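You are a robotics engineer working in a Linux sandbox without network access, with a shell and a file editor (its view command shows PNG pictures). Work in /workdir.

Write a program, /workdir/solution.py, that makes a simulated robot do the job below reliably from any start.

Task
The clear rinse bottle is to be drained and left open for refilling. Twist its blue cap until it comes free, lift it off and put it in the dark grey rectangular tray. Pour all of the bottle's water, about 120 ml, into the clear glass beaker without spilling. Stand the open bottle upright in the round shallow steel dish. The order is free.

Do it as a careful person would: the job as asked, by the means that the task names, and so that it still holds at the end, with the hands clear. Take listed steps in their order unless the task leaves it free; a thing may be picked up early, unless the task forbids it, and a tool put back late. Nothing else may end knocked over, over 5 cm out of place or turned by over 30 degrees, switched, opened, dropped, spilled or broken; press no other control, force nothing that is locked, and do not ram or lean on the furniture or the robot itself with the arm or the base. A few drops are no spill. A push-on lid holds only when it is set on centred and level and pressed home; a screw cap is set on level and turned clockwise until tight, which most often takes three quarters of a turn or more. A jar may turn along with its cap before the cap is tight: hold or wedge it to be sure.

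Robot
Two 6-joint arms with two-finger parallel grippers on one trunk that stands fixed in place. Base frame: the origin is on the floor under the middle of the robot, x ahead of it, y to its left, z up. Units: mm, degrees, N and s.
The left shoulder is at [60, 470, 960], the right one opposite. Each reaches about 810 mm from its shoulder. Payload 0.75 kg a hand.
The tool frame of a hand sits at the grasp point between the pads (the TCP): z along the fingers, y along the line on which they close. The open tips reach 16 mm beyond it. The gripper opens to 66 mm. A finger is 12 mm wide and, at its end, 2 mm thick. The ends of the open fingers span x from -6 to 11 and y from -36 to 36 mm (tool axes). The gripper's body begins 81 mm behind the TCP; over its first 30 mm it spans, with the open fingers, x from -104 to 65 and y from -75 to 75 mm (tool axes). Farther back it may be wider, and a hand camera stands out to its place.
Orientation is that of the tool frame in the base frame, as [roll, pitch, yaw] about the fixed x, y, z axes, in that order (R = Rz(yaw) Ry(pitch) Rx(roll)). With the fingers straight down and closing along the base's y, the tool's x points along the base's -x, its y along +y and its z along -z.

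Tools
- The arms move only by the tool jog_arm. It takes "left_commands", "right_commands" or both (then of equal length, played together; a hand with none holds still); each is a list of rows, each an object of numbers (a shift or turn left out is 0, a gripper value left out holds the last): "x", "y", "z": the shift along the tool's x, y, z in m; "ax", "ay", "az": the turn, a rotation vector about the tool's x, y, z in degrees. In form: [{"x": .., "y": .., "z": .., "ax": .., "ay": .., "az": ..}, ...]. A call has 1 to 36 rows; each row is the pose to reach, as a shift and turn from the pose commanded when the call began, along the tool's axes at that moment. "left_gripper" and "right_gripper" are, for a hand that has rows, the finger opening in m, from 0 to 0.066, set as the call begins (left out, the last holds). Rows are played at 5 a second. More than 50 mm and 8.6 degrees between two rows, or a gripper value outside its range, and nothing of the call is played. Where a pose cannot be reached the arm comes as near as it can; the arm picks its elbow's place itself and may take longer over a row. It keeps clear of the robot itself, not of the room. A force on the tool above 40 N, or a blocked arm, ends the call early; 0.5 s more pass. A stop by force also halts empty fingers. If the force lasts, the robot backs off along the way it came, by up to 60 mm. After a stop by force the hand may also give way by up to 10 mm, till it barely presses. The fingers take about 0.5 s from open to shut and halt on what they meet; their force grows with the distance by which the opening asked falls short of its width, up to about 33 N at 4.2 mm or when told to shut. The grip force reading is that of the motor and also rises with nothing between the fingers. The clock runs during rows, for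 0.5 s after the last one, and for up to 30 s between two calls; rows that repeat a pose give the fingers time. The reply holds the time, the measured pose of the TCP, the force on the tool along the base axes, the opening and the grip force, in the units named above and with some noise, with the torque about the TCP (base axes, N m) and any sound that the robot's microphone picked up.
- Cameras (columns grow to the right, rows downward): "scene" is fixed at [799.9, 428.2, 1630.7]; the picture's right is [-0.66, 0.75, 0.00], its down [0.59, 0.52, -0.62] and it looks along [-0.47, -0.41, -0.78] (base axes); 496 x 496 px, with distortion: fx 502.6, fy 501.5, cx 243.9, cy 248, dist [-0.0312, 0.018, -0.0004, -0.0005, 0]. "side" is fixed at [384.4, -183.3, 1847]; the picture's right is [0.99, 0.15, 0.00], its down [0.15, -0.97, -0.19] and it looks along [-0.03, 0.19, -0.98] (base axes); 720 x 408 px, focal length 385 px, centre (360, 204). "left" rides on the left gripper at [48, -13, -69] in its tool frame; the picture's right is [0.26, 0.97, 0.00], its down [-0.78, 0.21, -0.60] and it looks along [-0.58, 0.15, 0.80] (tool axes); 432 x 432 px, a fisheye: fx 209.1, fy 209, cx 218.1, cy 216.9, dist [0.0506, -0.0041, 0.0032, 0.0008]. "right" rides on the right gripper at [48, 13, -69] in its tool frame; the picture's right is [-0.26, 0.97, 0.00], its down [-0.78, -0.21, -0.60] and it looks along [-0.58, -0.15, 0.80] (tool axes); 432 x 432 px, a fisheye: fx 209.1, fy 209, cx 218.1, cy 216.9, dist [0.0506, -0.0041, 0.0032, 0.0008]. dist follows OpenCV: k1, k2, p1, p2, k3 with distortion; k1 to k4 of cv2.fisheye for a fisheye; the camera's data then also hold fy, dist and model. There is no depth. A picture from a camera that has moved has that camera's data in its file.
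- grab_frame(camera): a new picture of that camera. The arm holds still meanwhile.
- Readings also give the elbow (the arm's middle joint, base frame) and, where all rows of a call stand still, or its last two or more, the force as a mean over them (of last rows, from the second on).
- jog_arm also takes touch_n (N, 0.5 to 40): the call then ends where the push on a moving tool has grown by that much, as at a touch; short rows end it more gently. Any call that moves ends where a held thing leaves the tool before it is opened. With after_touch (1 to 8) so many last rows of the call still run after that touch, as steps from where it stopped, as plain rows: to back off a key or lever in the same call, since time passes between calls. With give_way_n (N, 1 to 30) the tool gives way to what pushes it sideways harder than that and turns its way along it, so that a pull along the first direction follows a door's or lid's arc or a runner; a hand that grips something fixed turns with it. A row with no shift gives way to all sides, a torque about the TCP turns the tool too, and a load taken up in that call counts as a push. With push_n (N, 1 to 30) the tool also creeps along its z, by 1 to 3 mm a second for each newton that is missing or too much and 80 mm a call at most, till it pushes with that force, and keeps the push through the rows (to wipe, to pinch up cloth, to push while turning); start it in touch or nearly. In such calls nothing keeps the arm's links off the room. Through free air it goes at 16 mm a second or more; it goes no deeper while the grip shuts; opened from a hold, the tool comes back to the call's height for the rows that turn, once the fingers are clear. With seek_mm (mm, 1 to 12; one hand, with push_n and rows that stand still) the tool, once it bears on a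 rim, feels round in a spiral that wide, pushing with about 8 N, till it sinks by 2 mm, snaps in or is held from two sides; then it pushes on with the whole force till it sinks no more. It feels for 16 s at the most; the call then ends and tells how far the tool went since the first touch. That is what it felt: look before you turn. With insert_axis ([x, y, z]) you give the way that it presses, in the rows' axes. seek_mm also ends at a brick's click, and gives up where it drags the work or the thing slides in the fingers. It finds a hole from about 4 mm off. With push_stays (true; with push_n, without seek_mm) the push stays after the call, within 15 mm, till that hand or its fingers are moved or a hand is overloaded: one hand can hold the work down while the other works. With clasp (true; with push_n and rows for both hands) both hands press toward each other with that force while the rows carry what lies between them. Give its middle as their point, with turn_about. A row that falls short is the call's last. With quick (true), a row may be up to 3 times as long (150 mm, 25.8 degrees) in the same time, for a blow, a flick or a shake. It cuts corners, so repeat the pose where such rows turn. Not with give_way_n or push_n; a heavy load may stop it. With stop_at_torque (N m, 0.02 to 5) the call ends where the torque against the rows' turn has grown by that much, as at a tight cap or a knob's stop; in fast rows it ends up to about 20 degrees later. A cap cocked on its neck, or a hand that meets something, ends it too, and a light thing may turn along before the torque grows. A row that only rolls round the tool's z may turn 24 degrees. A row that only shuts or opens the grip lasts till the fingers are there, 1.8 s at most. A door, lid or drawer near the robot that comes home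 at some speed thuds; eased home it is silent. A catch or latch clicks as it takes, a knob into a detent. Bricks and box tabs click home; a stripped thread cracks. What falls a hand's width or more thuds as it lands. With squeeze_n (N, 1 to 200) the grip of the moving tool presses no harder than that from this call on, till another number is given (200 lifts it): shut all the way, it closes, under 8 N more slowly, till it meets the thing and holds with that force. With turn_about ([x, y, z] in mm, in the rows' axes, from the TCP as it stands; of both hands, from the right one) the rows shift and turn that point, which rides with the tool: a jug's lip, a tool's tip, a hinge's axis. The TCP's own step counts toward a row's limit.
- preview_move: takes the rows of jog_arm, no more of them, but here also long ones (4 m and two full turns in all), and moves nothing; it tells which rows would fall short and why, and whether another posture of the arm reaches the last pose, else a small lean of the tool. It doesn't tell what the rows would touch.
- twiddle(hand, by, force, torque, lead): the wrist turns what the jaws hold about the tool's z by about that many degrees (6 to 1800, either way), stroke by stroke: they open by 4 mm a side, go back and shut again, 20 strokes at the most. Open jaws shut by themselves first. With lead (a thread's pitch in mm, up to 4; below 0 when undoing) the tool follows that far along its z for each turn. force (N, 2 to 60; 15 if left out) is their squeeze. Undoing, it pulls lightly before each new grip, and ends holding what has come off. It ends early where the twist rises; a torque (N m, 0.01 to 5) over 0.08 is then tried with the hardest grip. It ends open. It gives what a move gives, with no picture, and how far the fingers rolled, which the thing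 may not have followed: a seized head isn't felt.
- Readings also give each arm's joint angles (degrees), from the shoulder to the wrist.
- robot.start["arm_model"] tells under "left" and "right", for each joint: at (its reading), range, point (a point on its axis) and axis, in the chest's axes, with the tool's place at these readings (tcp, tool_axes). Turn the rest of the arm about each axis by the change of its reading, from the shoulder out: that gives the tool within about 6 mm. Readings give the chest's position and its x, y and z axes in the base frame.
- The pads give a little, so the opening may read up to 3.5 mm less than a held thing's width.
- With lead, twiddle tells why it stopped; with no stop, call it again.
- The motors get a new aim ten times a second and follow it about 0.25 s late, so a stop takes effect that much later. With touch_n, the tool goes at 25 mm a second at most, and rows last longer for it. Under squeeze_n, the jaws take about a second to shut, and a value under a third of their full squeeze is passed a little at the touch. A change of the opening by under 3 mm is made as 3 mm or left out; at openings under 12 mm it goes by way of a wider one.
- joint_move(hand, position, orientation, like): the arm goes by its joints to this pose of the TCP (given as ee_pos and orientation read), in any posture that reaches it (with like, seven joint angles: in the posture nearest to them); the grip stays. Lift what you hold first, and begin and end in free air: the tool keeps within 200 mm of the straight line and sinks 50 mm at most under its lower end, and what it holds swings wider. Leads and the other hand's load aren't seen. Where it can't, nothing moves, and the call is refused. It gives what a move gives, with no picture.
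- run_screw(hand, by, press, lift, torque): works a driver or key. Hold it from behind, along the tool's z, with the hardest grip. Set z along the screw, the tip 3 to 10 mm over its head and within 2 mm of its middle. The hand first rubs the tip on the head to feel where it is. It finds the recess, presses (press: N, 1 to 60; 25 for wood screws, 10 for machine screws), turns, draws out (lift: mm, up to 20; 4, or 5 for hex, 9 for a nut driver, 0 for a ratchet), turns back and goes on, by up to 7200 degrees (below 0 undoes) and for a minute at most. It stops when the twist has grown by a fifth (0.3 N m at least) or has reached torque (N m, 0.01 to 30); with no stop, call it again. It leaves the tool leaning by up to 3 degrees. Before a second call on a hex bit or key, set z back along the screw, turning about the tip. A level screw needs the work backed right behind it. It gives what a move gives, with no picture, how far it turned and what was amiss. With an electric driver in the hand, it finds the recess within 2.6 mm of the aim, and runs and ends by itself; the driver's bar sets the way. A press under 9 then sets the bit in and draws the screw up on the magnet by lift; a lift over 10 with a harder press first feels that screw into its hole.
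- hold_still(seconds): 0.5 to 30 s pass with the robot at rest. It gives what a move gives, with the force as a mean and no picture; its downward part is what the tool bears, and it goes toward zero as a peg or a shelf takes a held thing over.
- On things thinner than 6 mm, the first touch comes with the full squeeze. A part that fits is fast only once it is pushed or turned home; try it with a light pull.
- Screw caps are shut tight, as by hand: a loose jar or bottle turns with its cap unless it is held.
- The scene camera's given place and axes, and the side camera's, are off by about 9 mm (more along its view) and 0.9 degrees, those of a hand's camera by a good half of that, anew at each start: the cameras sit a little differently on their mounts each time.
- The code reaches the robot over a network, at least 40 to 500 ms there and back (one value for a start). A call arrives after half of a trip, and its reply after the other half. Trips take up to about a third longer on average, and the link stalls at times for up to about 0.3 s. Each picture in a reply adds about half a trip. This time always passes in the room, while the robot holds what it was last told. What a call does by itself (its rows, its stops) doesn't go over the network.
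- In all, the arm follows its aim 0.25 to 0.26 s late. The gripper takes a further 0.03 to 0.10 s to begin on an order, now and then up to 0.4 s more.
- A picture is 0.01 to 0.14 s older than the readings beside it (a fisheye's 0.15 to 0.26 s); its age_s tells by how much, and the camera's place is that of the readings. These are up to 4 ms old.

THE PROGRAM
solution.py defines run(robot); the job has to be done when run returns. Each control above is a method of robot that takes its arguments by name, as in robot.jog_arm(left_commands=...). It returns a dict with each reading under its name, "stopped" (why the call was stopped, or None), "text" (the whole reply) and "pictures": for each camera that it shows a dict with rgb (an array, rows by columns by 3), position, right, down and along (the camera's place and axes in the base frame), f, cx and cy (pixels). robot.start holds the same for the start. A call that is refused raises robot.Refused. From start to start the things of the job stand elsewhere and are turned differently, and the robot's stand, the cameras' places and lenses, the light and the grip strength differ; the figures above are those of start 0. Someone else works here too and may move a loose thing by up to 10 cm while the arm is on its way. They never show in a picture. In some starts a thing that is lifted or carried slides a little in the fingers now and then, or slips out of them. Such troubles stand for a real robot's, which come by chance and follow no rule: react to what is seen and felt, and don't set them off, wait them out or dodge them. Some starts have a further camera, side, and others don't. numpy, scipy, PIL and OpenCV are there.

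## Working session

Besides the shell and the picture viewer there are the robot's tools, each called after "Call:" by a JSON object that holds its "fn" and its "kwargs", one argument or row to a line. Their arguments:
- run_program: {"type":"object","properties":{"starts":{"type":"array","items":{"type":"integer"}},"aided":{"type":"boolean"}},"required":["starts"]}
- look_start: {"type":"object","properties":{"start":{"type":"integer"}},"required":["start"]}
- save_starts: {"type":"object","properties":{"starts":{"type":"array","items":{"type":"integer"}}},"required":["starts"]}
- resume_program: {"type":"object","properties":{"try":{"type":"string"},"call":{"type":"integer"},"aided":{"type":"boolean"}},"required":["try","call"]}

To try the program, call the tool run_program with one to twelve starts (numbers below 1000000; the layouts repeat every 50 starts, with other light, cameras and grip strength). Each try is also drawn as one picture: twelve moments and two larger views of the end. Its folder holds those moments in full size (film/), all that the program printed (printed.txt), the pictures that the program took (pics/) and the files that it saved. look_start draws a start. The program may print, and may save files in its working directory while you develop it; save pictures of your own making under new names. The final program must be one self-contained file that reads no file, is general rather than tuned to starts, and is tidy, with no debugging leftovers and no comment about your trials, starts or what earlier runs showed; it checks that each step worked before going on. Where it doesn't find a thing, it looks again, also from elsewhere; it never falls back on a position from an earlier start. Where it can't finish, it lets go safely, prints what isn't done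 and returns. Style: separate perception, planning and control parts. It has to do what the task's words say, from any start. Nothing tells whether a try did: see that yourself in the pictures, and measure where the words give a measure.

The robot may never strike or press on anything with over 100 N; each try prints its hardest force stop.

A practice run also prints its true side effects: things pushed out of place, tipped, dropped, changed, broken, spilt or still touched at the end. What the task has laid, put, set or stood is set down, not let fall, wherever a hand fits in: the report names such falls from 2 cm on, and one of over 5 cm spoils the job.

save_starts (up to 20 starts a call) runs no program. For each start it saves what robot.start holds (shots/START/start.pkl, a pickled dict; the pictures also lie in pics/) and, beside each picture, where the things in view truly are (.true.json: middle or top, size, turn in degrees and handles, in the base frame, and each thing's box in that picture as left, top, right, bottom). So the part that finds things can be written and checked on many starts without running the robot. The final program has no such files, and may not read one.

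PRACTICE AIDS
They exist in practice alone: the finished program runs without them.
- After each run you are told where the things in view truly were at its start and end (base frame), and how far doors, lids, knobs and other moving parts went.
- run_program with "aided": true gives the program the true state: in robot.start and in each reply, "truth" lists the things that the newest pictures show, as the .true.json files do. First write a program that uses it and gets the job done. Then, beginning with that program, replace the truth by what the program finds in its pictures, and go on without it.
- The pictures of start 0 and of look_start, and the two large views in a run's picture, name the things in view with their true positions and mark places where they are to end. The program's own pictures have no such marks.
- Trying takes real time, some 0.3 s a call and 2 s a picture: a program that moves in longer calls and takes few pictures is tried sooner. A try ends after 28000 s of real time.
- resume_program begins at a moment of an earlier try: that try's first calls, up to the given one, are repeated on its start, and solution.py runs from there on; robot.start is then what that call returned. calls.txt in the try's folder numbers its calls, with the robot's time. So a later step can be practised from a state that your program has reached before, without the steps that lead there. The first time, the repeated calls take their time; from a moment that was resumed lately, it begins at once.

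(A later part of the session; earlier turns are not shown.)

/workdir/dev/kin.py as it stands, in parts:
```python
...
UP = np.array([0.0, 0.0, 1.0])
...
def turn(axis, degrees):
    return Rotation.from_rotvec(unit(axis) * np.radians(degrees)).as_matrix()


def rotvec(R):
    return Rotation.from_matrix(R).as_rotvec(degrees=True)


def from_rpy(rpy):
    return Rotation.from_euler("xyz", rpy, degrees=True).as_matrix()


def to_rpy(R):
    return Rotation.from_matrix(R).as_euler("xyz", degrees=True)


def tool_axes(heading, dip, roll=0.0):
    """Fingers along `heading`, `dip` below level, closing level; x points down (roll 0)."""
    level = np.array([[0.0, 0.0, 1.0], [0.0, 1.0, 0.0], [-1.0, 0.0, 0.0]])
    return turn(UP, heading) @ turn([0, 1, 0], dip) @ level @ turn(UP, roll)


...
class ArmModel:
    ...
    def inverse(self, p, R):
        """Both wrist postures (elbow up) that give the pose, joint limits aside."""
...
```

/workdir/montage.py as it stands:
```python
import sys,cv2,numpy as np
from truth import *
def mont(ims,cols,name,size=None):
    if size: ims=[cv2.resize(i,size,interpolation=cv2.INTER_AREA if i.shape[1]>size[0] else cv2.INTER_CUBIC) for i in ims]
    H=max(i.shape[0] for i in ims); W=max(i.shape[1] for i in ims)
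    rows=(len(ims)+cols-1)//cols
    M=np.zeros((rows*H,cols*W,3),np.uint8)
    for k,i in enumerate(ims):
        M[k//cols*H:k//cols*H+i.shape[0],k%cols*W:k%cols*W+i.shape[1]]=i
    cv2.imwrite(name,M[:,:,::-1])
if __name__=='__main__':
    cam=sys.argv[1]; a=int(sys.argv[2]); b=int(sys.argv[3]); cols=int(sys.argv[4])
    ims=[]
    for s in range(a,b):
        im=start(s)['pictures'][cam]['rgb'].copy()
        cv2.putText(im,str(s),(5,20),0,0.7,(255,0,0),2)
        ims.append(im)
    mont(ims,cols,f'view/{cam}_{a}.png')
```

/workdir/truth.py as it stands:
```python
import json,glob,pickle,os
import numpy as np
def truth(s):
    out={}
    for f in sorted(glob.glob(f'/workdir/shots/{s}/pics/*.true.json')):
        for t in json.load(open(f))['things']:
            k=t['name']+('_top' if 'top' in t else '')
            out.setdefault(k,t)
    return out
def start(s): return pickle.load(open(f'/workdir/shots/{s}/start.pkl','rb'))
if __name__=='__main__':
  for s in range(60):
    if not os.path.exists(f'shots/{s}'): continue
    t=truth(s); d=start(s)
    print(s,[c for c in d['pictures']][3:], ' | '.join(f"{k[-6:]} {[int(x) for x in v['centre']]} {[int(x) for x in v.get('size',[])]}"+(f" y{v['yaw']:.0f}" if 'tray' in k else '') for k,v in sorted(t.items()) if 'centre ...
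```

View /workdir/view/a.png

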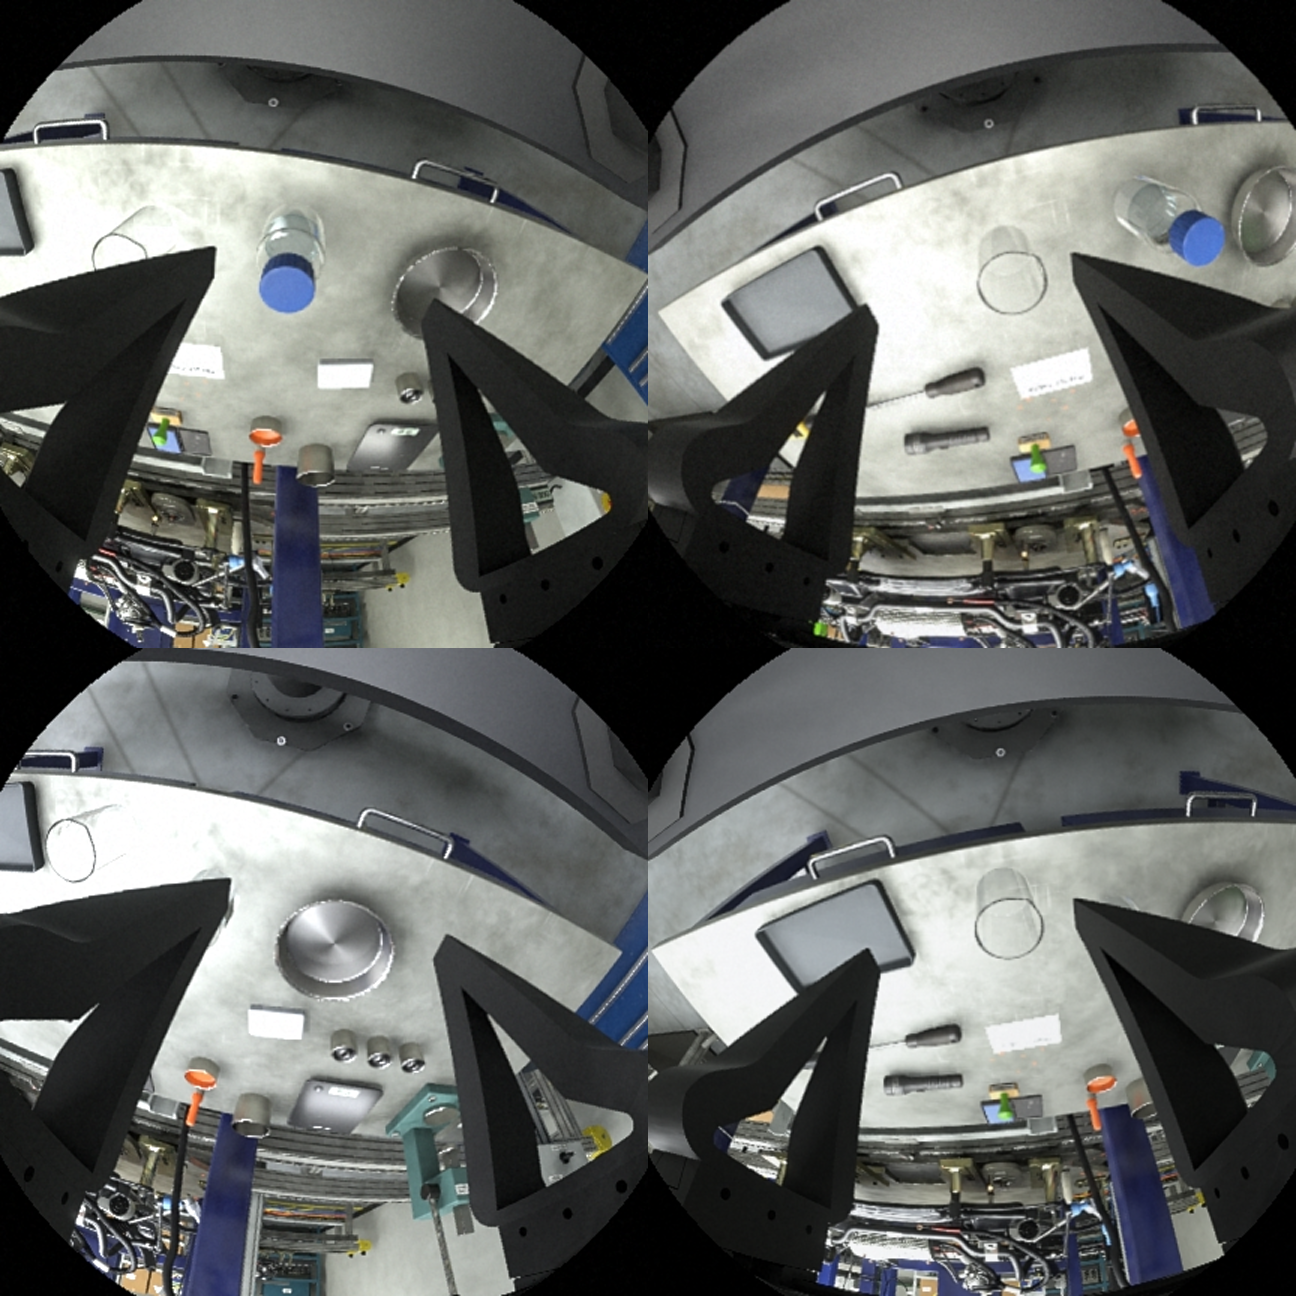

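```bash
cd /workdir && cat > dev/base.py <<'EOF'

np.set_printoptions(precision=1, suppress=True, linewidth=200)

class Hand:
    def __init__(self, rig, name):
        self.rig, self.name = rig, name
        self.model = ArmModel(rig.robot.start["arm_model"][name], np.array(rig.robot.start["chest position"])) if "arm_model" in rig.robot.start else None
    @property
    def p(self): return np.array(self.rig.last[self.name + "_ee_pos"])
    @property
    def R(self): return from_rpy(self.rig.last[self.name + "_orientation"])
    @property
    def q(self): return np.array(self.rig.last[self.name + "_joint angles"])
    @property
    def width(self): return self.rig.last[self.name + "_width"]
    def rows(self, p, R, step=20.0, turn_step=6.0):
        d = self.R.T @ (p - self.p); a = rotvec(self.R.T @ R)
        n = int(max(1, np.ceil(np.linalg.norm(d) / step), np.ceil(np.linalg.norm(a) / turn_step)))
        n = min(n, 36)
        return [dict(zip(("x","y","z","ax","ay","az"), map(float, np.r_[d * k / n / 1000, a * k / n]))) for k in range(1, n + 1)]
    def jog(self, rows, grip=None, **kw):
        kw[self.name + "_commands"] = rows
        if grip is not None: kw[self.name + "_gripper"] = grip / 1000
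        return self.rig.call("jog_arm", **kw)
    def go(self, p, R=None, step=20.0, turn_step=6.0, fix=1, **kw):
        R = self.R if R is None else R
        p = np.array(p, float)
        r = self.jog(self.rows(p, R, step, turn_step), **kw)
        print("  go err", self.p - p, rotvec(self.R @ R.T))
        for k in range(fix):
            if r["stopped"]: break
            r = self.jog(self.rows(p, R))
            print("  fix err", self.p - p, rotvec(self.R @ R.T))
        return r
    def grip(self, w, **kw):
        return self.jog([{}] * 3, grip=w, **kw)
    def swing(self, p, R):
        p = np.array(p, float)
        qs = self.model.inverse(p, R)
        q = min(qs, key=lambda q: abs(q[4]) + abs(q[6]))
        r = self.rig.call("joint_move", hand=self.name, position=list(map(float, p)), orientation=list(map(float, to_rpy(R))), like=list(map(float, q)))
        print("  swing err", self.p - p, rotvec(self.R @ R.T), q, self.q)
        return r

class Rig:
    def __init__(self, robot):
        self.robot = robot
        self.last = dict(robot.start)
        self.left, self.right = Hand(self, "left"), Hand(self, "right")
        self.n = 0
        self.truth = {}
        self.note(robot.start)
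    def note(self, r):
        for t in r.get("truth", []) or []:
            if "centre" in t: self.truth[t["name"]] = t
    def call(self, name, **kw):
        r = getattr(self.robot, name)(**kw)
        self.n += 1
        self.last.update(r); self.note(r)
        s = ""
        for h in ("left", "right"):
            if kw.get("hand") == h or h + "_commands" in kw:
                s += f" {h[0]} p{r[h+'_ee_pos']} F{r[h+'_contact_force']} T{r[h+'_wrist_torque']} w{r[h+'_width']} g{r[h+'_finger_force']}"
        extra = [l for l in r["text"].split("\n") if not l.startswith(("left_", "right_", "chest", "time_s"))]
        print(self.n, name, kw.get("camera", ""), r.get("time_s"), s, r.get("stopped") or "", list(r.get("pictures", {})), extra)
        return r
    def look(self, cam):
        return self.call("grab_frame", camera=cam)["pictures"][cam]
    def tell(self, *names):
        for n in names or ("lab bottle", "cap"):
            t = self.truth[n]; print("   truth", n, t["centre"], "yaw", t["yaw"], "tilt", t["tilt"])
EOF
cat > dev/e1.py <<'EOF'

def run(robot):
    g = Rig(robot); L, Rr = g.left, g.right
    b = np.array(g.truth["lab bottle"]["centre"]); b[2] = 780
    hd = np.degrees(np.arctan2(b[1]-470, b[0]-60))
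    R = tool_axes(hd, 10)
    z = R[:, 2]
    # observer: right hand low, looking at the bottle from the far side
    r = L.swing(b + UP*230 - z*80, R)
    print(r["text"])
    r = L.go(b + UP*108 - z*80, R)
    print(r["text"])
    g.look("left"); g.look("scene")
    Ro = tool_axes(75, 50, 0)
    Rr.swing(b + np.array([-30, -120, 160.]), Ro)
    g.look("right")
    L.go(b + UP*108 - z*40, R)
    g.look("left"); g.look("right")
    L.go(b + UP*130 - z*5, R)
    g.look("left"); g.look("right"); g.tell()
    for h in (130, 115, 110, 105, 100):
        L.go(b + UP*h - z*5, R)
        L.grip(0, squeeze_n=8)
        L.grip(0)
        g.look("left"); g.look("right"); g.tell()
        L.grip(66)
EOF
cat dev/kin.py dev/base.py dev/e1.py > solution.py
```

```text
(no output)
```

Call:
{"fn": "run_program", "kwargs": {
  "starts": [5],
  "aided": true
}}

```text
start 5: the program ran to its end; ended at 56 s after 50 calls; force stops 0; side effects: none; picture: runs/004_start5/film.png
truly, at the start (base frame, mm): lab bottle middle [374.0, -30.0, 848.0], turned 144.0 degrees; cap middle [374.0, -30.0, 909.0], turned 144.0 degrees; cap tray top [327.0, -394.0, 784.0], turned 84.0 degrees; lab beaker middle [429.0, -159.0, 827.0], turned 46.0 degrees; nut dish top [463.0, 280.0, 794.0], turned -2.0 degrees; cap tray middle [327.0, -394.0, 792.0], turned 84.0 degrees; steel parts dish middle [463.0, 280.0, 801.0], turned -2.0 degrees; nut driver middle [580.0, -300.0, 795.0], turned -82.0 degrees; felt wiping block middle [590.0, 190.0, 789.0], turned -80.0 degrees
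truly, at the end (base frame, mm): lab bottle middle [376.0, -71.0, 848.0], turned 134.0 degrees; cap middle [376.0, -71.0, 909.0], turned 134.0 degrees; cap tray top [327.0, -394.0, 784.0], turned 84.0 degrees; lab beaker middle [429.0, -159.0, 827.0], turned 46.0 degrees; nut dish top [463.0, 280.0, 794.0], turned -2.0 degrees; index card middle [610.0, -80.0, 781.0], turned -87.0 degrees; cap tray middle [327.0, -394.0, 792.0], turned 84.0 degrees; nut driver middle [580.0, -300.0, 795.0], turned -82.0 degrees; felt wiping block middle [590.0, 190.0, 789.0], turned -80.0 degrees; steel parts dish middle [463.0, 280.0, 801.0], turned -2.0 degrees; left bench drawer middle [429.0, 300.0, 673.0], slid to 0.0 (shut 0.0, open 340.0); torch middle [710.0, -300.0, 802.0], turned -96.0 degrees; suspension bush middle [600.0, 310.0, 800.0], turned -90.0 degrees; rubber stamp middle [780.0, -140.0, 819.0], turned -90.0 degrees; marking paint tin middle [780.0, 70.0, 796.0], turned -90.0 degrees
truly, parts that move: left bench drawer slides from 0 (shut) to 340 (open) mm: 0 at the start, 0 to 0 on the way, 0 at the end; right bench drawer slides from 0 (shut) to 340 (open) mm: 0 at the start, 0 to 0 on the way, 0 at the end
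eft joints allow a turn about the tool's z of: [170.0, -170.0]"]
37 jog_arm  38.9  l p[371.1, -25.1, 886.4] F[-1.3, 5.6, 6.8] T[0.22, 0.16, -0.09] w65.8 g0.0  [] ["left joints allow a turn about the tool's z of: [170.0, -170.0]"]
  go err [-0.3  0.7  0.5] [ 0.2  0.1 -0. ]
38 jog_arm  39.7  l p[371.1, -25.2, 884.6] F[-4.2, 7.8, 7.6] T[0.28, 0.18, -0.05] w65.8 g0.1  [] ["left joints allow a turn about the tool's z of: [170.0, -170.0]"]
  fix err [-0.3  0.6 -1.3] [ 0.4  0.2 -0. ]
39 jog_arm  42.1  l p[371.6, -25.6, 884.1] F[-4.2, 5.4, 4.0] T[0.02, -0.05, -0.03] w47.1 g4.9  [] ["left joints allow a turn about the tool's z of: [170.0, -170.0]"]
40 jog_arm  44.7  l p[371.4, -26.3, 884.9] F[0.7, -2.1, 0.5] T[0.25, 0.23, 0.04] w24.6 g0.9 stopped in row 3 (left hand): the held thing left the tool; the commanded pose is now the measured one [] ["left joints allow a turn about the tool's z of: [170.0, -170.0]", 'stopped in row 3 (left hand): the held thing left the tool; the commanded pose is now the measured one']
41 grab_frame left None   ['left'] ['taken']
42 grab_frame right None   ['right'] ['taken']
   truth lab bottle [374.0, -69.0, 848.0] yaw 135.0 tilt 0
   truth cap [374.0, -69.0, 909.0] yaw 135.0 tilt 0
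43 jog_arm  46.7  l p[371.4, -26.2, 884.1] F[-0.3, 1.6, -0.3] T[0.0, -0.01, 0.04] w66.0 g0.0  [] ["left joints allow a turn about the tool's z of: [170.0, -170.0]"]
44 jog_arm  47.5  l p[371.5, -26.4, 885.2] F[0.1, -1.1, 3.5] T[0.31, 0.3, 0.09] w66.0 g0.0  [] ["left joints allow a turn about the tool's z of: [170.0, -170.0]"]
  go err [ 0.1 -0.6  4.3] [-0.2 -0.  -0.2]
45 jog_arm  48.3  l p[373.5, -25.4, 886.2] F[0.8, 0.7, 6.6] T[0.36, 0.22, -0.06] w66.0 g0.1  [] ["left joints allow a turn about the tool's z of: [170.0, -170.0]"]
  fix err [2.1 0.4 5.3] [-0.5 -0.3  0.4]
46 jog_arm  53.3  l p[372.9, -25.3, 884.3] F[-3.0, 5.5, 5.6] T[-0.22, -0.12, -0.06] w0.0 g24.6  [] ["left joints allow a turn about the tool's z of: [170.0, -170.0]"]
47 jog_arm  54.5  l p[372.8, -25.3, 884.1] F[-2.1, 4.6, 5.0] T[-0.19, -0.11, -0.06] w0.0 g23.8  [] ["left joints allow a turn about the tool's z of: [170.0, -170.0]"]
48 grab_frame left None   ['left'] ['taken']
49 grab_frame right None   ['right'] ['taken']
   truth lab bottle [376.0, -71.0, 848.0] yaw 134.0 tilt 0
   truth cap [376.0, -71.0, 909.0] yaw 134.0 tilt 0
50 jog_arm  56.4  l p[371.4, -26.4, 884.1] F[-1.0, 0.9, 5.3] T[0.29, 0.23, 0.05] w66.0 g0.0  [] ["left joints allow a turn about the tool's z of: [170.0, -170.0]"]
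```

```bash
cd /workdir && ls runs/004_start5 runs/004_start5/pics | head -50; sed 's/\["left joints allow.*//; s/\["right joints allow.*//' runs/004_start5/printed.txt | grep -v "^right_\|^chest\|taken" | head -100
```

```text
runs/004_start5:
calls.txt
film
film.png
pics
printed.txt
solution.py

runs/004_start5/pics:
000_left.json
000_left.png
000_right.json
000_right.png
000_scene.json
000_scene.png
000_side.json
000_side.png
005_left.json
005_left.png
006_scene.json
006_scene.png
008_right.json
008_right.png
011_left.json
011_left.png
012_right.json
012_right.png
016_left.json
016_left.png
017_right.json
017_right.png
023_left.json
023_left.png
024_right.json
024_right.png
031_left.json
031_left.png
032_right.json
032_right.png
039_left.json
039_left.png
040_right.json
040_right.png
047_left.json
047_left.png
048_right.json
048_right.png
056_left.json
056_left.png
057_right.json
1 joint_move  3.4  l p[332.4, 34.2, 1002.8] F[8.8, -12.7, -4.7] T[0.36, 0.21, -0.04] w66.0 g0.1  [] []
  swing err [  0.3  -2.5 -21.1] [ 2.3  1.5 -0.2] [ 57.9   5.3   0.  125.2  -0.  -30.5  -0. ] [ 57.9   7.5   0.  125.1  -0.3 -29.9   0.2]
time_s: 3.4
left_ee_pos: [332.4, 34.2, 1002.8]
left_orientation: [-179.9, 77.3, 122.0]
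left_contact_force: [8.8, -12.7, -4.7]
left_wrist_torque: [0.36, 0.21, -0.04]
left_width: 66.0
left_finger_force: 0.1
left_joint angles: [57.9, 7.5, 0.0, 125.1, -0.3, -29.9, 0.2]
left_elbow: [111.9, 387.0, 1250.0]
2 jog_arm  5.2  l p[334.1, 35.0, 922.5] F[0.9, -2.6, 7.2] T[0.29, 0.11, 0.05] w66.0 g0.1  [] 
  go err [ 2.  -1.7 20.6] [-1.8 -1.2  0.3]
3 jog_arm  6.3  l p[331.5, 36.7, 901.8] F[2.1, -3.4, 6.9] T[0.22, 0.12, -0.04] w66.0 g0.1  [] 
  fix err [-0.6 -0.  -0.1] [-0.3 -0.1 -0.3]
time_s: 6.3
left_ee_pos: [331.5, 36.7, 901.8]
left_orientation: [-179.9, 80.3, 121.9]
left_contact_force: [2.1, -3.4, 6.9]
left_wrist_torque: [0.22, 0.12, -0.04]
left_width: 66.0
left_finger_force: 0.1
left_joint angles: [57.8, 25.5, 0.0, 128.5, -0.3, -54.2, 0.1]
left_elbow: [157.0, 315.0, 1204.8]
left joints allow a turn about the tool's z of: [170.0, -170.0]
6 joint_move  8.9  r p[341.6, -149.8, 925.1] F[12.0, 9.6, -2.9] T[-0.1, 0.17, 0.21] w66.0 g0.0  [] []
  swing err [ -2.4   0.2 -14.9] [-1.4  1.7  0.2] [ 38.    1.6   0.  121.8  47.3  31.7 -72.7] [ 38.3   3.6   0.  121.8  46.7  31.9 -72. ]
8 jog_arm  10.3  l p[349.5, 5.9, 891.2] F[-7.0, 10.0, 6.2] T[-0.33, -0.14, 0.02] w66.0 g0.0  [] 
  go err [-3.6  2.5 -3.7] [ 0.4 -0.  -0.3]
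9 jog_arm  11.1  l p[353.1, 2.2, 893.9] F[-6.9, 10.5, 4.8] T[-0.3, -0.24, -0.04] w66.0 g0.0  [] 
  fix err [ 0.  -1.2 -1. ] [ 0.3  0.1 -0.1]
12 jog_arm  12.3  l p[372.1, -25.0, 911.0] F[-6.4, 12.7, 5.5] T[-0.24, -0.21, -0.05] w66.0 g0.1  [] 
  go err [0.7 0.8 0.1] [0.1 0.4 0.4]
13 jog_arm  13.1  l p[372.8, -25.8, 910.7] F[-6.7, 9.2, 7.3] T[0.35, 0.21, 0.14] w66.0 g0.1  [] 
  fix err [ 1.4  0.  -0.2] [-0.1 -0.  -0. ]
   truth lab bottle [377.0, -46.0, 848.0] yaw 129.0 tilt 0
   truth cap [377.0, -46.0, 909.0] yaw 129.0 tilt 0
16 jog_arm  14.2  l p[372.9, -26.0, 910.7] F[-2.4, 7.3, 6.8] T[0.28, 0.15, -0.03] w66.0 g0.1  [] 
  go err [ 1.5 -0.2 -0.2] [-0.  -0.1  0.1]
17 jog_arm  15.0  l p[372.9, -26.0, 910.8] F[0.7, 1.1, 5.7] T[0.36, 0.22, -0.07] w66.0 g0.0  [] 
  fix err [ 1.5 -0.2 -0.1] [-0.2 -0.1  0.1]
18 jog_arm  17.6  l p[370.8, -27.0, 909.6] F[0.0, 3.4, 5.6] T[0.25, 0.27, -0.09] w43.2 g9.0  [] 
19 jog_arm  18.8  l p[370.8, -27.1, 909.6] F[-0.6, 2.8, 4.3] T[0.3, 0.19, -0.08] w43.2 g8.6  [] 
   truth lab bottle [367.0, -54.0, 848.0] yaw 131.0 tilt 0
   truth cap [367.0, -54.0, 909.0] yaw 131.0 tilt 0
22 jog_arm  20.4  l p[370.9, -27.1, 909.5] F[-0.8, 3.3, 4.4] T[0.21, 0.1, -0.05] w66.0 g0.0  [] 
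23 jog_arm  21.2  l p[370.6, -27.1, 899.9] F[-1.1, -2.0, 5.7] T[0.32, 0.28, 0.09] w66.0 g0.0  [] 
  go err [-0.8 -1.3  4. ] [-0.2 -0.2 -0.2]
24 jog_arm  22.0  l p[371.3, -25.8, 896.6] F[-0.1, -0.3, 6.2] T[0.37, 0.21, -0.09] w66.0 g0.1  [] 
  fix err [-0.1  0.   0.7] [-0.3  0.1  0.1]
25 jog_arm  24.8  l p[371.7, -25.5, 894.9] F[-1.1, 1.8, 5.4] T[0.15, 0.14, -0.03] w42.6 g8.6  [] 
26 jog_arm  26.0  l p[371.8, -25.5, 894.9] F[-1.2, 1.8, 5.3] T[0.17, 0.19, 0.0] w42.6 g9.1  [] 
   truth lab bottle [369.0, -54.0, 848.0] yaw 130.0 tilt 0
   truth cap [369.0, -54.0, 909.0] yaw 130.0 tilt 0
29 jog_arm  27.7  l p[371.6, -25.5, 894.5] F[-1.3, 1.8, 3.0] T[-0.27, -0.18, 0.08] w66.0 g0.1  [] 
30 jog_arm  28.5  l p[371.6, -25.1, 891.7] F[0.0, 1.6, 6.7] T[0.37, 0.16, -0.09] w66.0 g0.0  [] 
  go err [0.2 0.7 0.8] [ 0.1 -0.   0.3]
31 jog_arm  29.3  l p[369.7, -26.1, 889.7] F[-4.2, 3.0, 7.3] T[0.35, 0.23, 0.05] w66.0 g0.1  [] 
  fix err [-1.7 -0.3 -1.2] [ 0.1  0.1 -0.4]
32 jog_arm  35.3  l p[371.7, -25.6, 889.7] F[-1.9, 3.5, 3.6] T[-0.27, -0.26, 0.02] w42.8 g7.0  [] 
33 jog_arm  36.5  l p[371.7, -25.7, 889.7] F[-1.7, 3.4, 3.3] T[-0.22, -0.25, 0.01] w42.8 g6.2  [] 
   truth lab bottle [368.0, -56.0, 848.0] yaw 132.0 tilt 0
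   truth cap [368.0, -56.0, 909.0] yaw 132.0 tilt 0
36 jog_arm  38.1  l p[371.6, -25.8, 889.6] F[-2.2, 3.3, 4.9] T[0.04, 0.03, 0.06] w65.8 g0.0  [] 
37 jog_arm  38.9  l p[371.1, -25.1, 886.4] F[-1.3, 5.6, 6.8] T[0.22, 0.16, -0.09] w65.8 g0.0  [] 
  go err [-0.3  0.7  0.5] [ 0.2  0.1 -0. ]
38 jog_arm  39.7  l p[371.1, -25.2, 884.6] F[-4.2, 7.8, 7.6] T[0.28, 0.18, -0.05] w65.8 g0.1  [] 
  fix err [-0.3  0.6 -1.3] [ 0.4  0.2 -0. ]
39 jog_arm  42.1  l p[371.6, -25.6, 884.1] F[-4.2, 5.4, 4.0] T[0.02, -0.05, -0.03] w47.1 g4.9  [] 
40 jog_arm  44.7  l p[371.4, -26.3, 884.9] F[0.7, -2.1, 0.5] T[0.25, 0.23, 0.04] w24.6 g0.9 stopped in row 3 (left hand): the held thing left the tool; the commanded pose is now the measured one [] 
   truth lab bottle [374.0, -69.0, 848.0] yaw 135.0 tilt 0
   truth cap [374.0, -69.0, 909.0] yaw 135.0 tilt 0
43 jog_arm  46.7  l p[371.4, -26.2, 884.1] F[-0.3, 1.6, -0.3] T[0.0, -0.01, 0.04] w66.0 g0.0  [] 
44 jog_arm  47.5  l p[371.5, -26.4, 885.2] F[0.1, -1.1, 3.5] T[0.31, 0.3, 0.09] w66.0 g0.0  [] 
  go err [ 0.1 -0.6  4.3] [-0.2 -0.  -0.2]
45 jog_arm  48.3  l p[373.5, -25.4, 886.2] F[0.8, 0.7, 6.6] T[0.36, 0.22, -0.06] w66.0 g0.1  [] 
  fix err [2.1 0.4 5.3] [-0.5 -0.3  0.4]
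46 jog_arm  53.3  l p[372.9, -25.3, 884.3] F[-3.0, 5.5, 5.6] T[-0.22, -0.12, -0.06] w0.0 g24.6  [] 
47 jog_arm  54.5  l p[372.8, -25.3, 884.1] F[-2.1, 4.6, 5.0] T[-0.19, -0.11, -0.06] w0.0 g23.8  [] 
   truth lab bottle [376.0, -71.0, 848.0] yaw 134.0 tilt 0
   truth cap [376.0, -71.0, 909.0] yaw 134.0 tilt 0
50 jog_arm  56.4  l p[371.4, -26.4, 884.1] F[-1.0, 0.9, 5.3] T[0.29, 0.23, 0.05] w66.0 g0.0  [] 
```

```bash
cd /workdir && cat > show.py <<'EOF'
import sys,cv2,glob,numpy as np
from montage import mont
run=glob.glob(f'runs/{sys.argv[1]}*')[0]; cols=int(sys.argv[2]); size=int(sys.argv[3])
ims=[]
for n in sys.argv[4:]:
    for f in sorted(glob.glob(f'{run}/pics/{n}*.png') or glob.glob(f'{run}/{n}*.png')):
        im=cv2.imread(f)[:,:,::-1].copy()
        im=cv2.resize(im,(int(size*im.shape[1]/im.shape[0]),size),interpolation=cv2.INTER_CUBIC if size>im.shape[0] else cv2.INTER_AREA)
        cv2.putText(im,f.split('/')[-1][:-4],(5,20),0,0.6,(255,0,0),2); ims.append(im)
mont(ims,cols,'view/a.png')
EOF
python3 show.py 004 3 560 005 006 011 012 016 017 023 024 031
```

```text
(no output)
```

View /workdir/view/a.png

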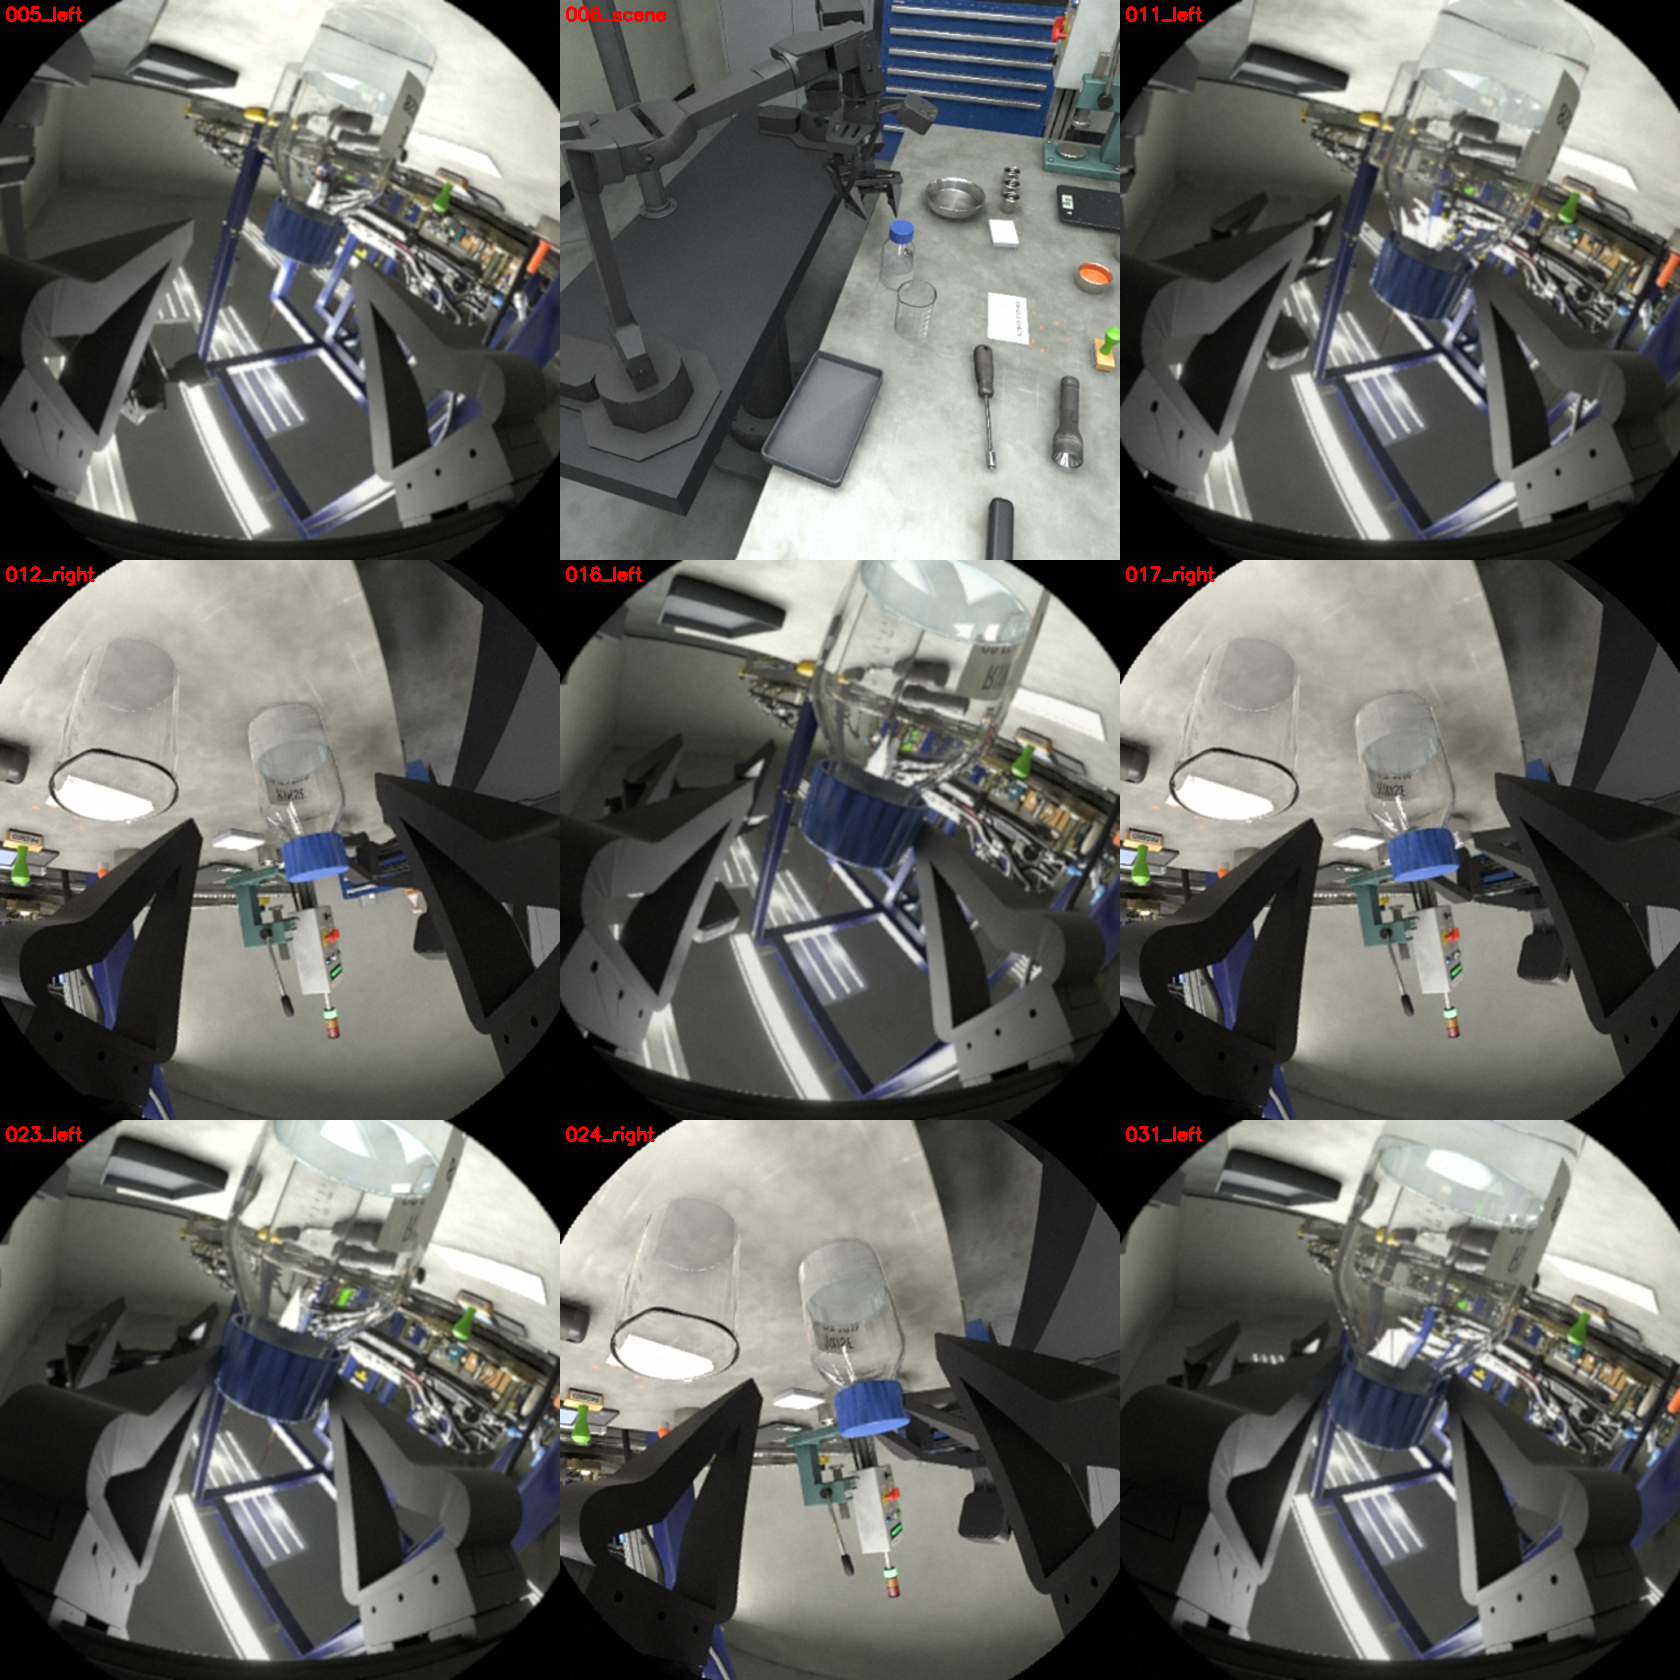

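```bash
cd /workdir && cat > dev/base.py <<'EOF'
import pickle, builtins
np.set_printoptions(precision=1, suppress=True, linewidth=200)
LOG = open("log.txt", "w")
def log(*a): builtins.print(*a, file=LOG, flush=True)

class Hand:
    def __init__(self, rig, name):
        self.rig, self.name = rig, name
        self.model = ArmModel(rig.robot.start["arm_model"][name], np.array(rig.robot.start["chest position"])) if "arm_model" in rig.robot.start else None
        self.sync()
    def sync(self): self.cp, self.cR = self.p, self.R
    @property
    def p(self): return np.array(self.rig.last[self.name + "_ee_pos"])
    @property
    def R(self): return from_rpy(self.rig.last[self.name + "_orientation"])
    @property
    def q(self): return np.array(self.rig.last[self.name + "_joint angles"])
    @property
    def width(self): return self.rig.last[self.name + "_width"]
    def path(self, poses, grip=None, **kw):
        rows = [dict(zip(("x","y","z","ax","ay","az"), map(float, np.r_[self.cR.T @ (p - self.cp) / 1000, rotvec(self.cR.T @ R)]))) for p, R in poses]
        kw[self.name + "_commands"] = rows
        if grip is not None: kw[self.name + "_gripper"] = grip / 1000
        r = self.rig.call("jog_arm", **kw)
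        if r["stopped"]: self.sync()
        else: self.cp, self.cR = poses[-1]
        log("     err", self.p - self.cp, rotvec(self.R @ self.cR.T), "q", self.q)
        return r
    def go(self, p, R=None, step=20.0, turn_step=6.0, hold=0, **kw):
        R = self.cR if R is None else R
        p = np.array(p, float)
        d = p - self.cp; a = rotvec(R @ self.cR.T)
        n = int(max(1, np.ceil(np.linalg.norm(d) / step), np.ceil(np.linalg.norm(a) / turn_step)))
        n = min(n, 36 - hold)
        poses = [(self.cp + d * k / n, Rotation.from_rotvec(a * k / n, degrees=True).as_matrix() @ self.cR) for k in range(1, n + 1)]
        return self.path(poses + [poses[-1]] * hold, **kw)
    def grip(self, w, **kw):
        return self.path([(self.cp, self.cR)], grip=w, **kw)
    def swing(self, p, R, pick=None):
        p = np.array(p, float)
        qs = [q for q in self.model.inverse(p, R) if np.all(q >= self.model.range[:, 0]) and np.all(q <= self.model.range[:, 1])]
        if not qs:
            log("no ik", p); return None
        q = min(qs, key=pick or (lambda q: abs(q[4])))
        try:
            r = self.rig.call("joint_move", hand=self.name, position=list(map(float, p)), orientation=list(map(float, to_rpy(R))), like=list(map(float, q)))
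        except self.rig.robot.Refused as e:
            log("refused", e); return None
        self.cp, self.cR = p, R
        log("     swing err", self.p - p, rotvec(self.R @ R.T), q, self.q)
        return r

class Rig:
    def __init__(self, robot):
        self.robot = robot
        self.last = dict(robot.start)
        self.left, self.right = Hand(self, "left"), Hand(self, "right")
        self.n = 0
        self.truth = {}
        self.note(robot.start)
        self.shots = []
    def note(self, r):
        for t in r.get("truth", []) or []:
            if "centre" in t: self.truth[t["name"]] = t
    def call(self, name, **kw):
        r = getattr(self.robot, name)(**kw)
        self.n += 1
        self.last.update(r); self.note(r)
        s = ""
        for h in ("left", "right"):
            if kw.get("hand") == h or h + "_commands" in kw:
                if h + "_ee_pos" in r: s += f" {h[0]} p{r[h+'_ee_pos']} F{r[h+'_contact_force']} T{r[h+'_wrist_torque']} w{r[h+'_width']} g{r[h+'_finger_force']}"
        extra = [l for l in r["text"].split("\n") if not l.startswith(("left_", "right_", "chest", "time_s", "left joints", "right joints", "taken"))]
        log(self.n, name, kw.get("camera", ""), r.get("time_s", ""), s, extra or "")
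        return r
    def look(self, cam):
        pic = self.call("grab_frame", camera=cam)["pictures"][cam]
        self.shots.append(dict(cam=cam, pic=pic, n=self.n, read={k: v for k, v in self.last.items() if k.startswith(("left_", "right_"))}, truth=dict(self.truth)))
        return pic
    def save(self):
        pickle.dump(dict(start=self.robot.start, shots=self.shots), open("shots.pkl", "wb"))
    def tell(self, *names):
        for n in names or ("lab bottle", "cap"):
            t = self.truth[n]; log("   truth", n, t["centre"], "yaw", t["yaw"], "tilt", t["tilt"])
EOF
cat > dev/e2.py <<'EOF'

def run(robot):
    g = Rig(robot); L, Rr = g.left, g.right
    def radial(h, p): return np.degrees(np.arctan2(p[1]-h.model.shoulder[1], p[0]-60))
    def visit(h, p, R, far=False):
        p = np.array(p, float)
        if far:
            if h.swing(p, R) is None: return
            h.go(p, R, hold=2)
        else: h.go(p, R, step=35, turn_step=8, hold=1)
        g.look(h.name)
    g.look("left"); g.look("right")
    Rr.swing([300, -470, 1100], tool_axes(0, 90))
    for p, hd in (([330, 100, 1040], 0), ([330, 100, 1040], -60), ([330, 100, 1040], -120), ([400, 250, 1000], -90), ([400, 250, 1000], -30)):
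        visit(L, p, tool_axes(hd, 90))
    first = True
    for p, off, dip in (([380, 120, 1050], 25, 20), ([380, 60, 1000], 25, 20), ([380, 60, 1000], 25, 35), ([420, 20, 1020], 15, 20), ([450, -60, 1020], 25, 20), ([400, 260, 1000], 25, 20), ([420, 200, 940], 25, 20), ([380, 120, 1050], 25, 20)):
        visit(L, p, tool_axes(radial(L, p) + off, dip, 180), first); first = False
    Rr.swing([400, -80, 1050], tool_axes(90, 40)); Rr.go(Rr.cp, hold=2); g.look("right"); g.look("scene"); g.look("side")
    Rr.swing([300, -470, 1100], tool_axes(0, 90))
    p = [400, 60, 1020]
    for tilt in (0, 45, 90, -45, -90):
        hd = radial(L, p) + 25
        R = turn(tool_axes(hd, 0)[:, 2], tilt) @ tool_axes(hd, 20, 180)
        visit(L, p, R, True)
    L.swing([300, 470, 1100], tool_axes(0, 90))
    first = True
    for p, hd in (([350, -200, 1040], 0), ([350, -200, 1040], 60), ([350, -200, 1040], 120), ([350, -60, 1000], 120), ([350, -60, 1000], 60), ([350, -60, 1000], 170), ([374, -30, 960], 120), ([374, -30, 960], 60), ([330, -380, 950], 60), ([330, -380, 950], 0)):
        visit(Rr, p, tool_axes(hd, 90), first); first = False
    for w in (50, 30, 0, 66):
        Rr.grip(w); g.look("right")
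    g.save()
EOF
cat dev/kin.py dev/base.py dev/e2.py > solution.py
```

```text
(no output)
```

Call:
{"fn": "run_program", "kwargs": {
  "starts": [5,14,21],
  "aided": true
}}

```text
start 5: the program ran to its end; ended at 86 s after 81 calls; force stops 0; side effects: none; picture: runs/005_start5/film.png
truly, at the start (base frame, mm): lab bottle middle [374.0, -30.0, 848.0], turned 144.0 degrees; cap middle [374.0, -30.0, 909.0], turned 144.0 degrees; cap tray top [327.0, -394.0, 784.0], turned 84.0 degrees; lab beaker middle [429.0, -159.0, 827.0], turned 46.0 degrees; nut dish top [463.0, 280.0, 794.0], turned -2.0 degrees; cap tray middle [327.0, -394.0, 792.0], turned 84.0 degrees; steel parts dish middle [463.0, 280.0, 801.0], turned -2.0 degrees; nut driver middle [580.0, -300.0, 795.0], turned -82.0 degrees; felt wiping block middle [590.0, 190.0, 789.0], turned -80.0 degrees
truly, at the end (base frame, mm): lab bottle middle [374.0, -30.0, 848.0], turned 144.0 degrees; cap middle [374.0, -30.0, 909.0], turned 144.0 degrees; cap tray top [327.0, -394.0, 784.0], turned 84.0 degrees; lab beaker middle [429.0, -159.0, 827.0], turned 46.0 degrees; nut dish top [463.0, 280.0, 794.0], turned -2.0 degrees; cap tray middle [327.0, -394.0, 792.0], turned 84.0 degrees; right bench drawer middle [429.0, -300.0, 673.0], slid to 0.0 (shut 0.0, open 340.0); nut driver middle [580.0, -300.0, 795.0], turned -82.0 degrees; scan button middle [610.0, -595.0, 819.0], slid to -0.0 (shut 0.0, open 3.0); barcode scanner middle [610.0, -570.0, 798.0], turned -90.0 degrees; steel parts dish middle [463.0, 280.0, 801.0], turned -2.0 degrees; torch middle [710.0, -300.0, 802.0], turned -96.0 degrees; suspension bush middle [600.0, 440.0, 800.0], turned -90.0 degrees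; suspension bush middle [600.0, 375.0, 800.0], turned -90.0 degrees; index card middle [610.0, -80.0, 781.0], turned -87.0 degrees; suspension bush middle [600.0, 310.0, 800.0], turned -90.0 degrees
truly, parts that move: scan button slides from 0 (shut) to 3 (open) mm: -0 at the start, -0 to -0 on the way, -0 at the end; left bench drawer slides from 0 (shut) to 340 (open) mm: 0 at the start, 0 to 0 on the way, 0 at the end; parts scale tare button slides from 0 (shut) to 2 (open) mm: -0 at the start, -0 to -0 on the way, -0 at the end; right bench drawer slides from 0 (shut) to 340 (open) mm: 0 at the start, 0 to 0 on the way, 0 at the end

start 14: the program ran to its end; ended at 90 s after 81 calls; force stops 0; side effects: none; picture: runs/005_start14/film.png
truly, at the start (base frame, mm): lab bottle middle [513.0, 10.0, 848.0], turned 14.0 degrees; cap middle [513.0, 10.0, 909.0], turned 14.0 degrees; cap tray top [369.0, -324.0, 784.0], turned -121.0 degrees; lab beaker middle [426.0, -129.0, 827.0], turned 98.0 degrees; nut dish top [400.0, 331.0, 794.0], turned 70.0 degrees; cap tray middle [369.0, -324.0, 792.0], turned -121.0 degrees; steel parts dish middle [400.0, 331.0, 801.0], turned 70.0 degrees; nut driver middle [580.0, -250.0, 795.0], turned -82.0 degrees; right bench drawer middle [429.0, -250.0, 673.0], slid to 0.0 (shut 0.0, open 340.0); index card middle [610.0, -30.0, 781.0], turned -87.0 degrees
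truly, at the end (base frame, mm): lab bottle middle [513.0, 10.0, 848.0], turned 14.0 degrees; cap middle [513.0, 10.0, 909.0], turned 14.0 degrees; cap tray top [369.0, -324.0, 784.0], turned -121.0 degrees; lab beaker middle [426.0, -129.0, 827.0], turned 98.0 degrees; nut dish top [400.0, 331.0, 794.0], turned 70.0 degrees; cap tray middle [369.0, -324.0, 792.0], turned -121.0 degrees; right bench drawer middle [429.0, -250.0, 673.0], slid to 0.0 (shut 0.0, open 340.0); nut driver middle [580.0, -250.0, 795.0], turned -82.0 degrees; steel parts dish middle [400.0, 331.0, 801.0], turned 70.0 degrees; scan button middle [610.0, -545.0, 819.0], slid to -0.0 (shut 0.0, open 3.0); barcode scanner middle [610.0, -519.0, 798.0], turned -90.0 degrees; torch middle [710.0, -250.0, 802.0], turned -96.0 degrees; suspension bush middle [600.0, 425.0, 800.0], turned -90.0 degrees; suspension bush middle [600.0, 360.0, 800.0], turned -90.0 degrees
truly, parts that move: right bench drawer slides from 0 (shut) to 340 (open) mm: 0 at the start, 0 to 0 on the way, 0 at the end; scan button slides from 0 (shut) to 3 (open) mm: -0 at the start, -0 to -0 on the way, -0 at the end; left bench drawer slides from 0 (shut) to 340 (open) mm: 0 at the start, 0 to 0 on the way, 0 at the end; parts scale tare button slides from 0 (shut) to 2 (open) mm: -0 at the start, -0 to -0 on the way, -0 at the end

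start 21: the program ran to its end; ended at 104 s after 81 calls; force stops 0; side effects: none; picture: runs/005_start21/film.png
truly, at the start (base frame, mm): lab bottle middle [431.0, 61.0, 848.0], turned 107.0 degrees; cap middle [431.0, 61.0, 909.0], turned 107.0 degrees; cap tray top [355.0, -370.0, 784.0], turned -104.0 degrees; lab beaker middle [448.0, -75.0, 827.0], turned 135.0 degrees; nut dish top [428.0, 342.0, 794.0], turned 178.0 degrees; steel parts dish middle [428.0, 342.0, 801.0], turned 178.0 degrees; cap tray middle [355.0, -370.0, 792.0], turned -104.0 degrees
truly, at the end (base frame, mm): lab bottle middle [431.0, 61.0, 848.0], turned 107.0 degrees; cap middle [431.0, 61.0, 909.0], turned 107.0 degrees; cap tray top [355.0, -370.0, 784.0], turned -104.0 degrees; lab beaker middle [448.0, -75.0, 827.0], turned 135.0 degrees; nut dish top [428.0, 342.0, 794.0], turned 178.0 degrees; cap tray middle [355.0, -370.0, 792.0], turned -104.0 degrees; right bench drawer middle [429.0, -250.0, 673.0], slid to 0.0 (shut 0.0, open 340.0); nut driver middle [580.0, -250.0, 795.0], turned -82.0 degrees; scan button middle [610.0, -545.0, 819.0], slid to -0.0 (shut 0.0, open 3.0); barcode scanner middle [610.0, -520.0, 798.0], turned -90.0 degrees; steel parts dish middle [428.0, 342.0, 801.0], turned 178.0 degrees; suspension bush middle [600.0, 490.0, 800.0], turned -90.0 degrees; torch middle [710.0, -250.0, 802.0], turned -96.0 degrees; suspension bush middle [600.0, 425.0, 800.0], turned -90.0 degrees; suspension bush middle [600.0, 360.0, 800.0], turned -90.0 degrees
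truly, parts that move: scan button slides from 0 (shut) to 3 (open) mm: -0 at the start, -0 to -0 on the way, -0 at the end; left bench drawer slides from 0 (shut) to 340 (open) mm: 0 at the start, 0 to 0 on the way, 0 at the end; parts scale tare button slides from 0 (shut) to 2 (open) mm: -0 at the start, -0 to -0 on the way, -0 at the end; right bench drawer slides from 0 (shut) to 340 (open) mm: 0 at the start, 0 to 0 on the way, 0 at the end
```

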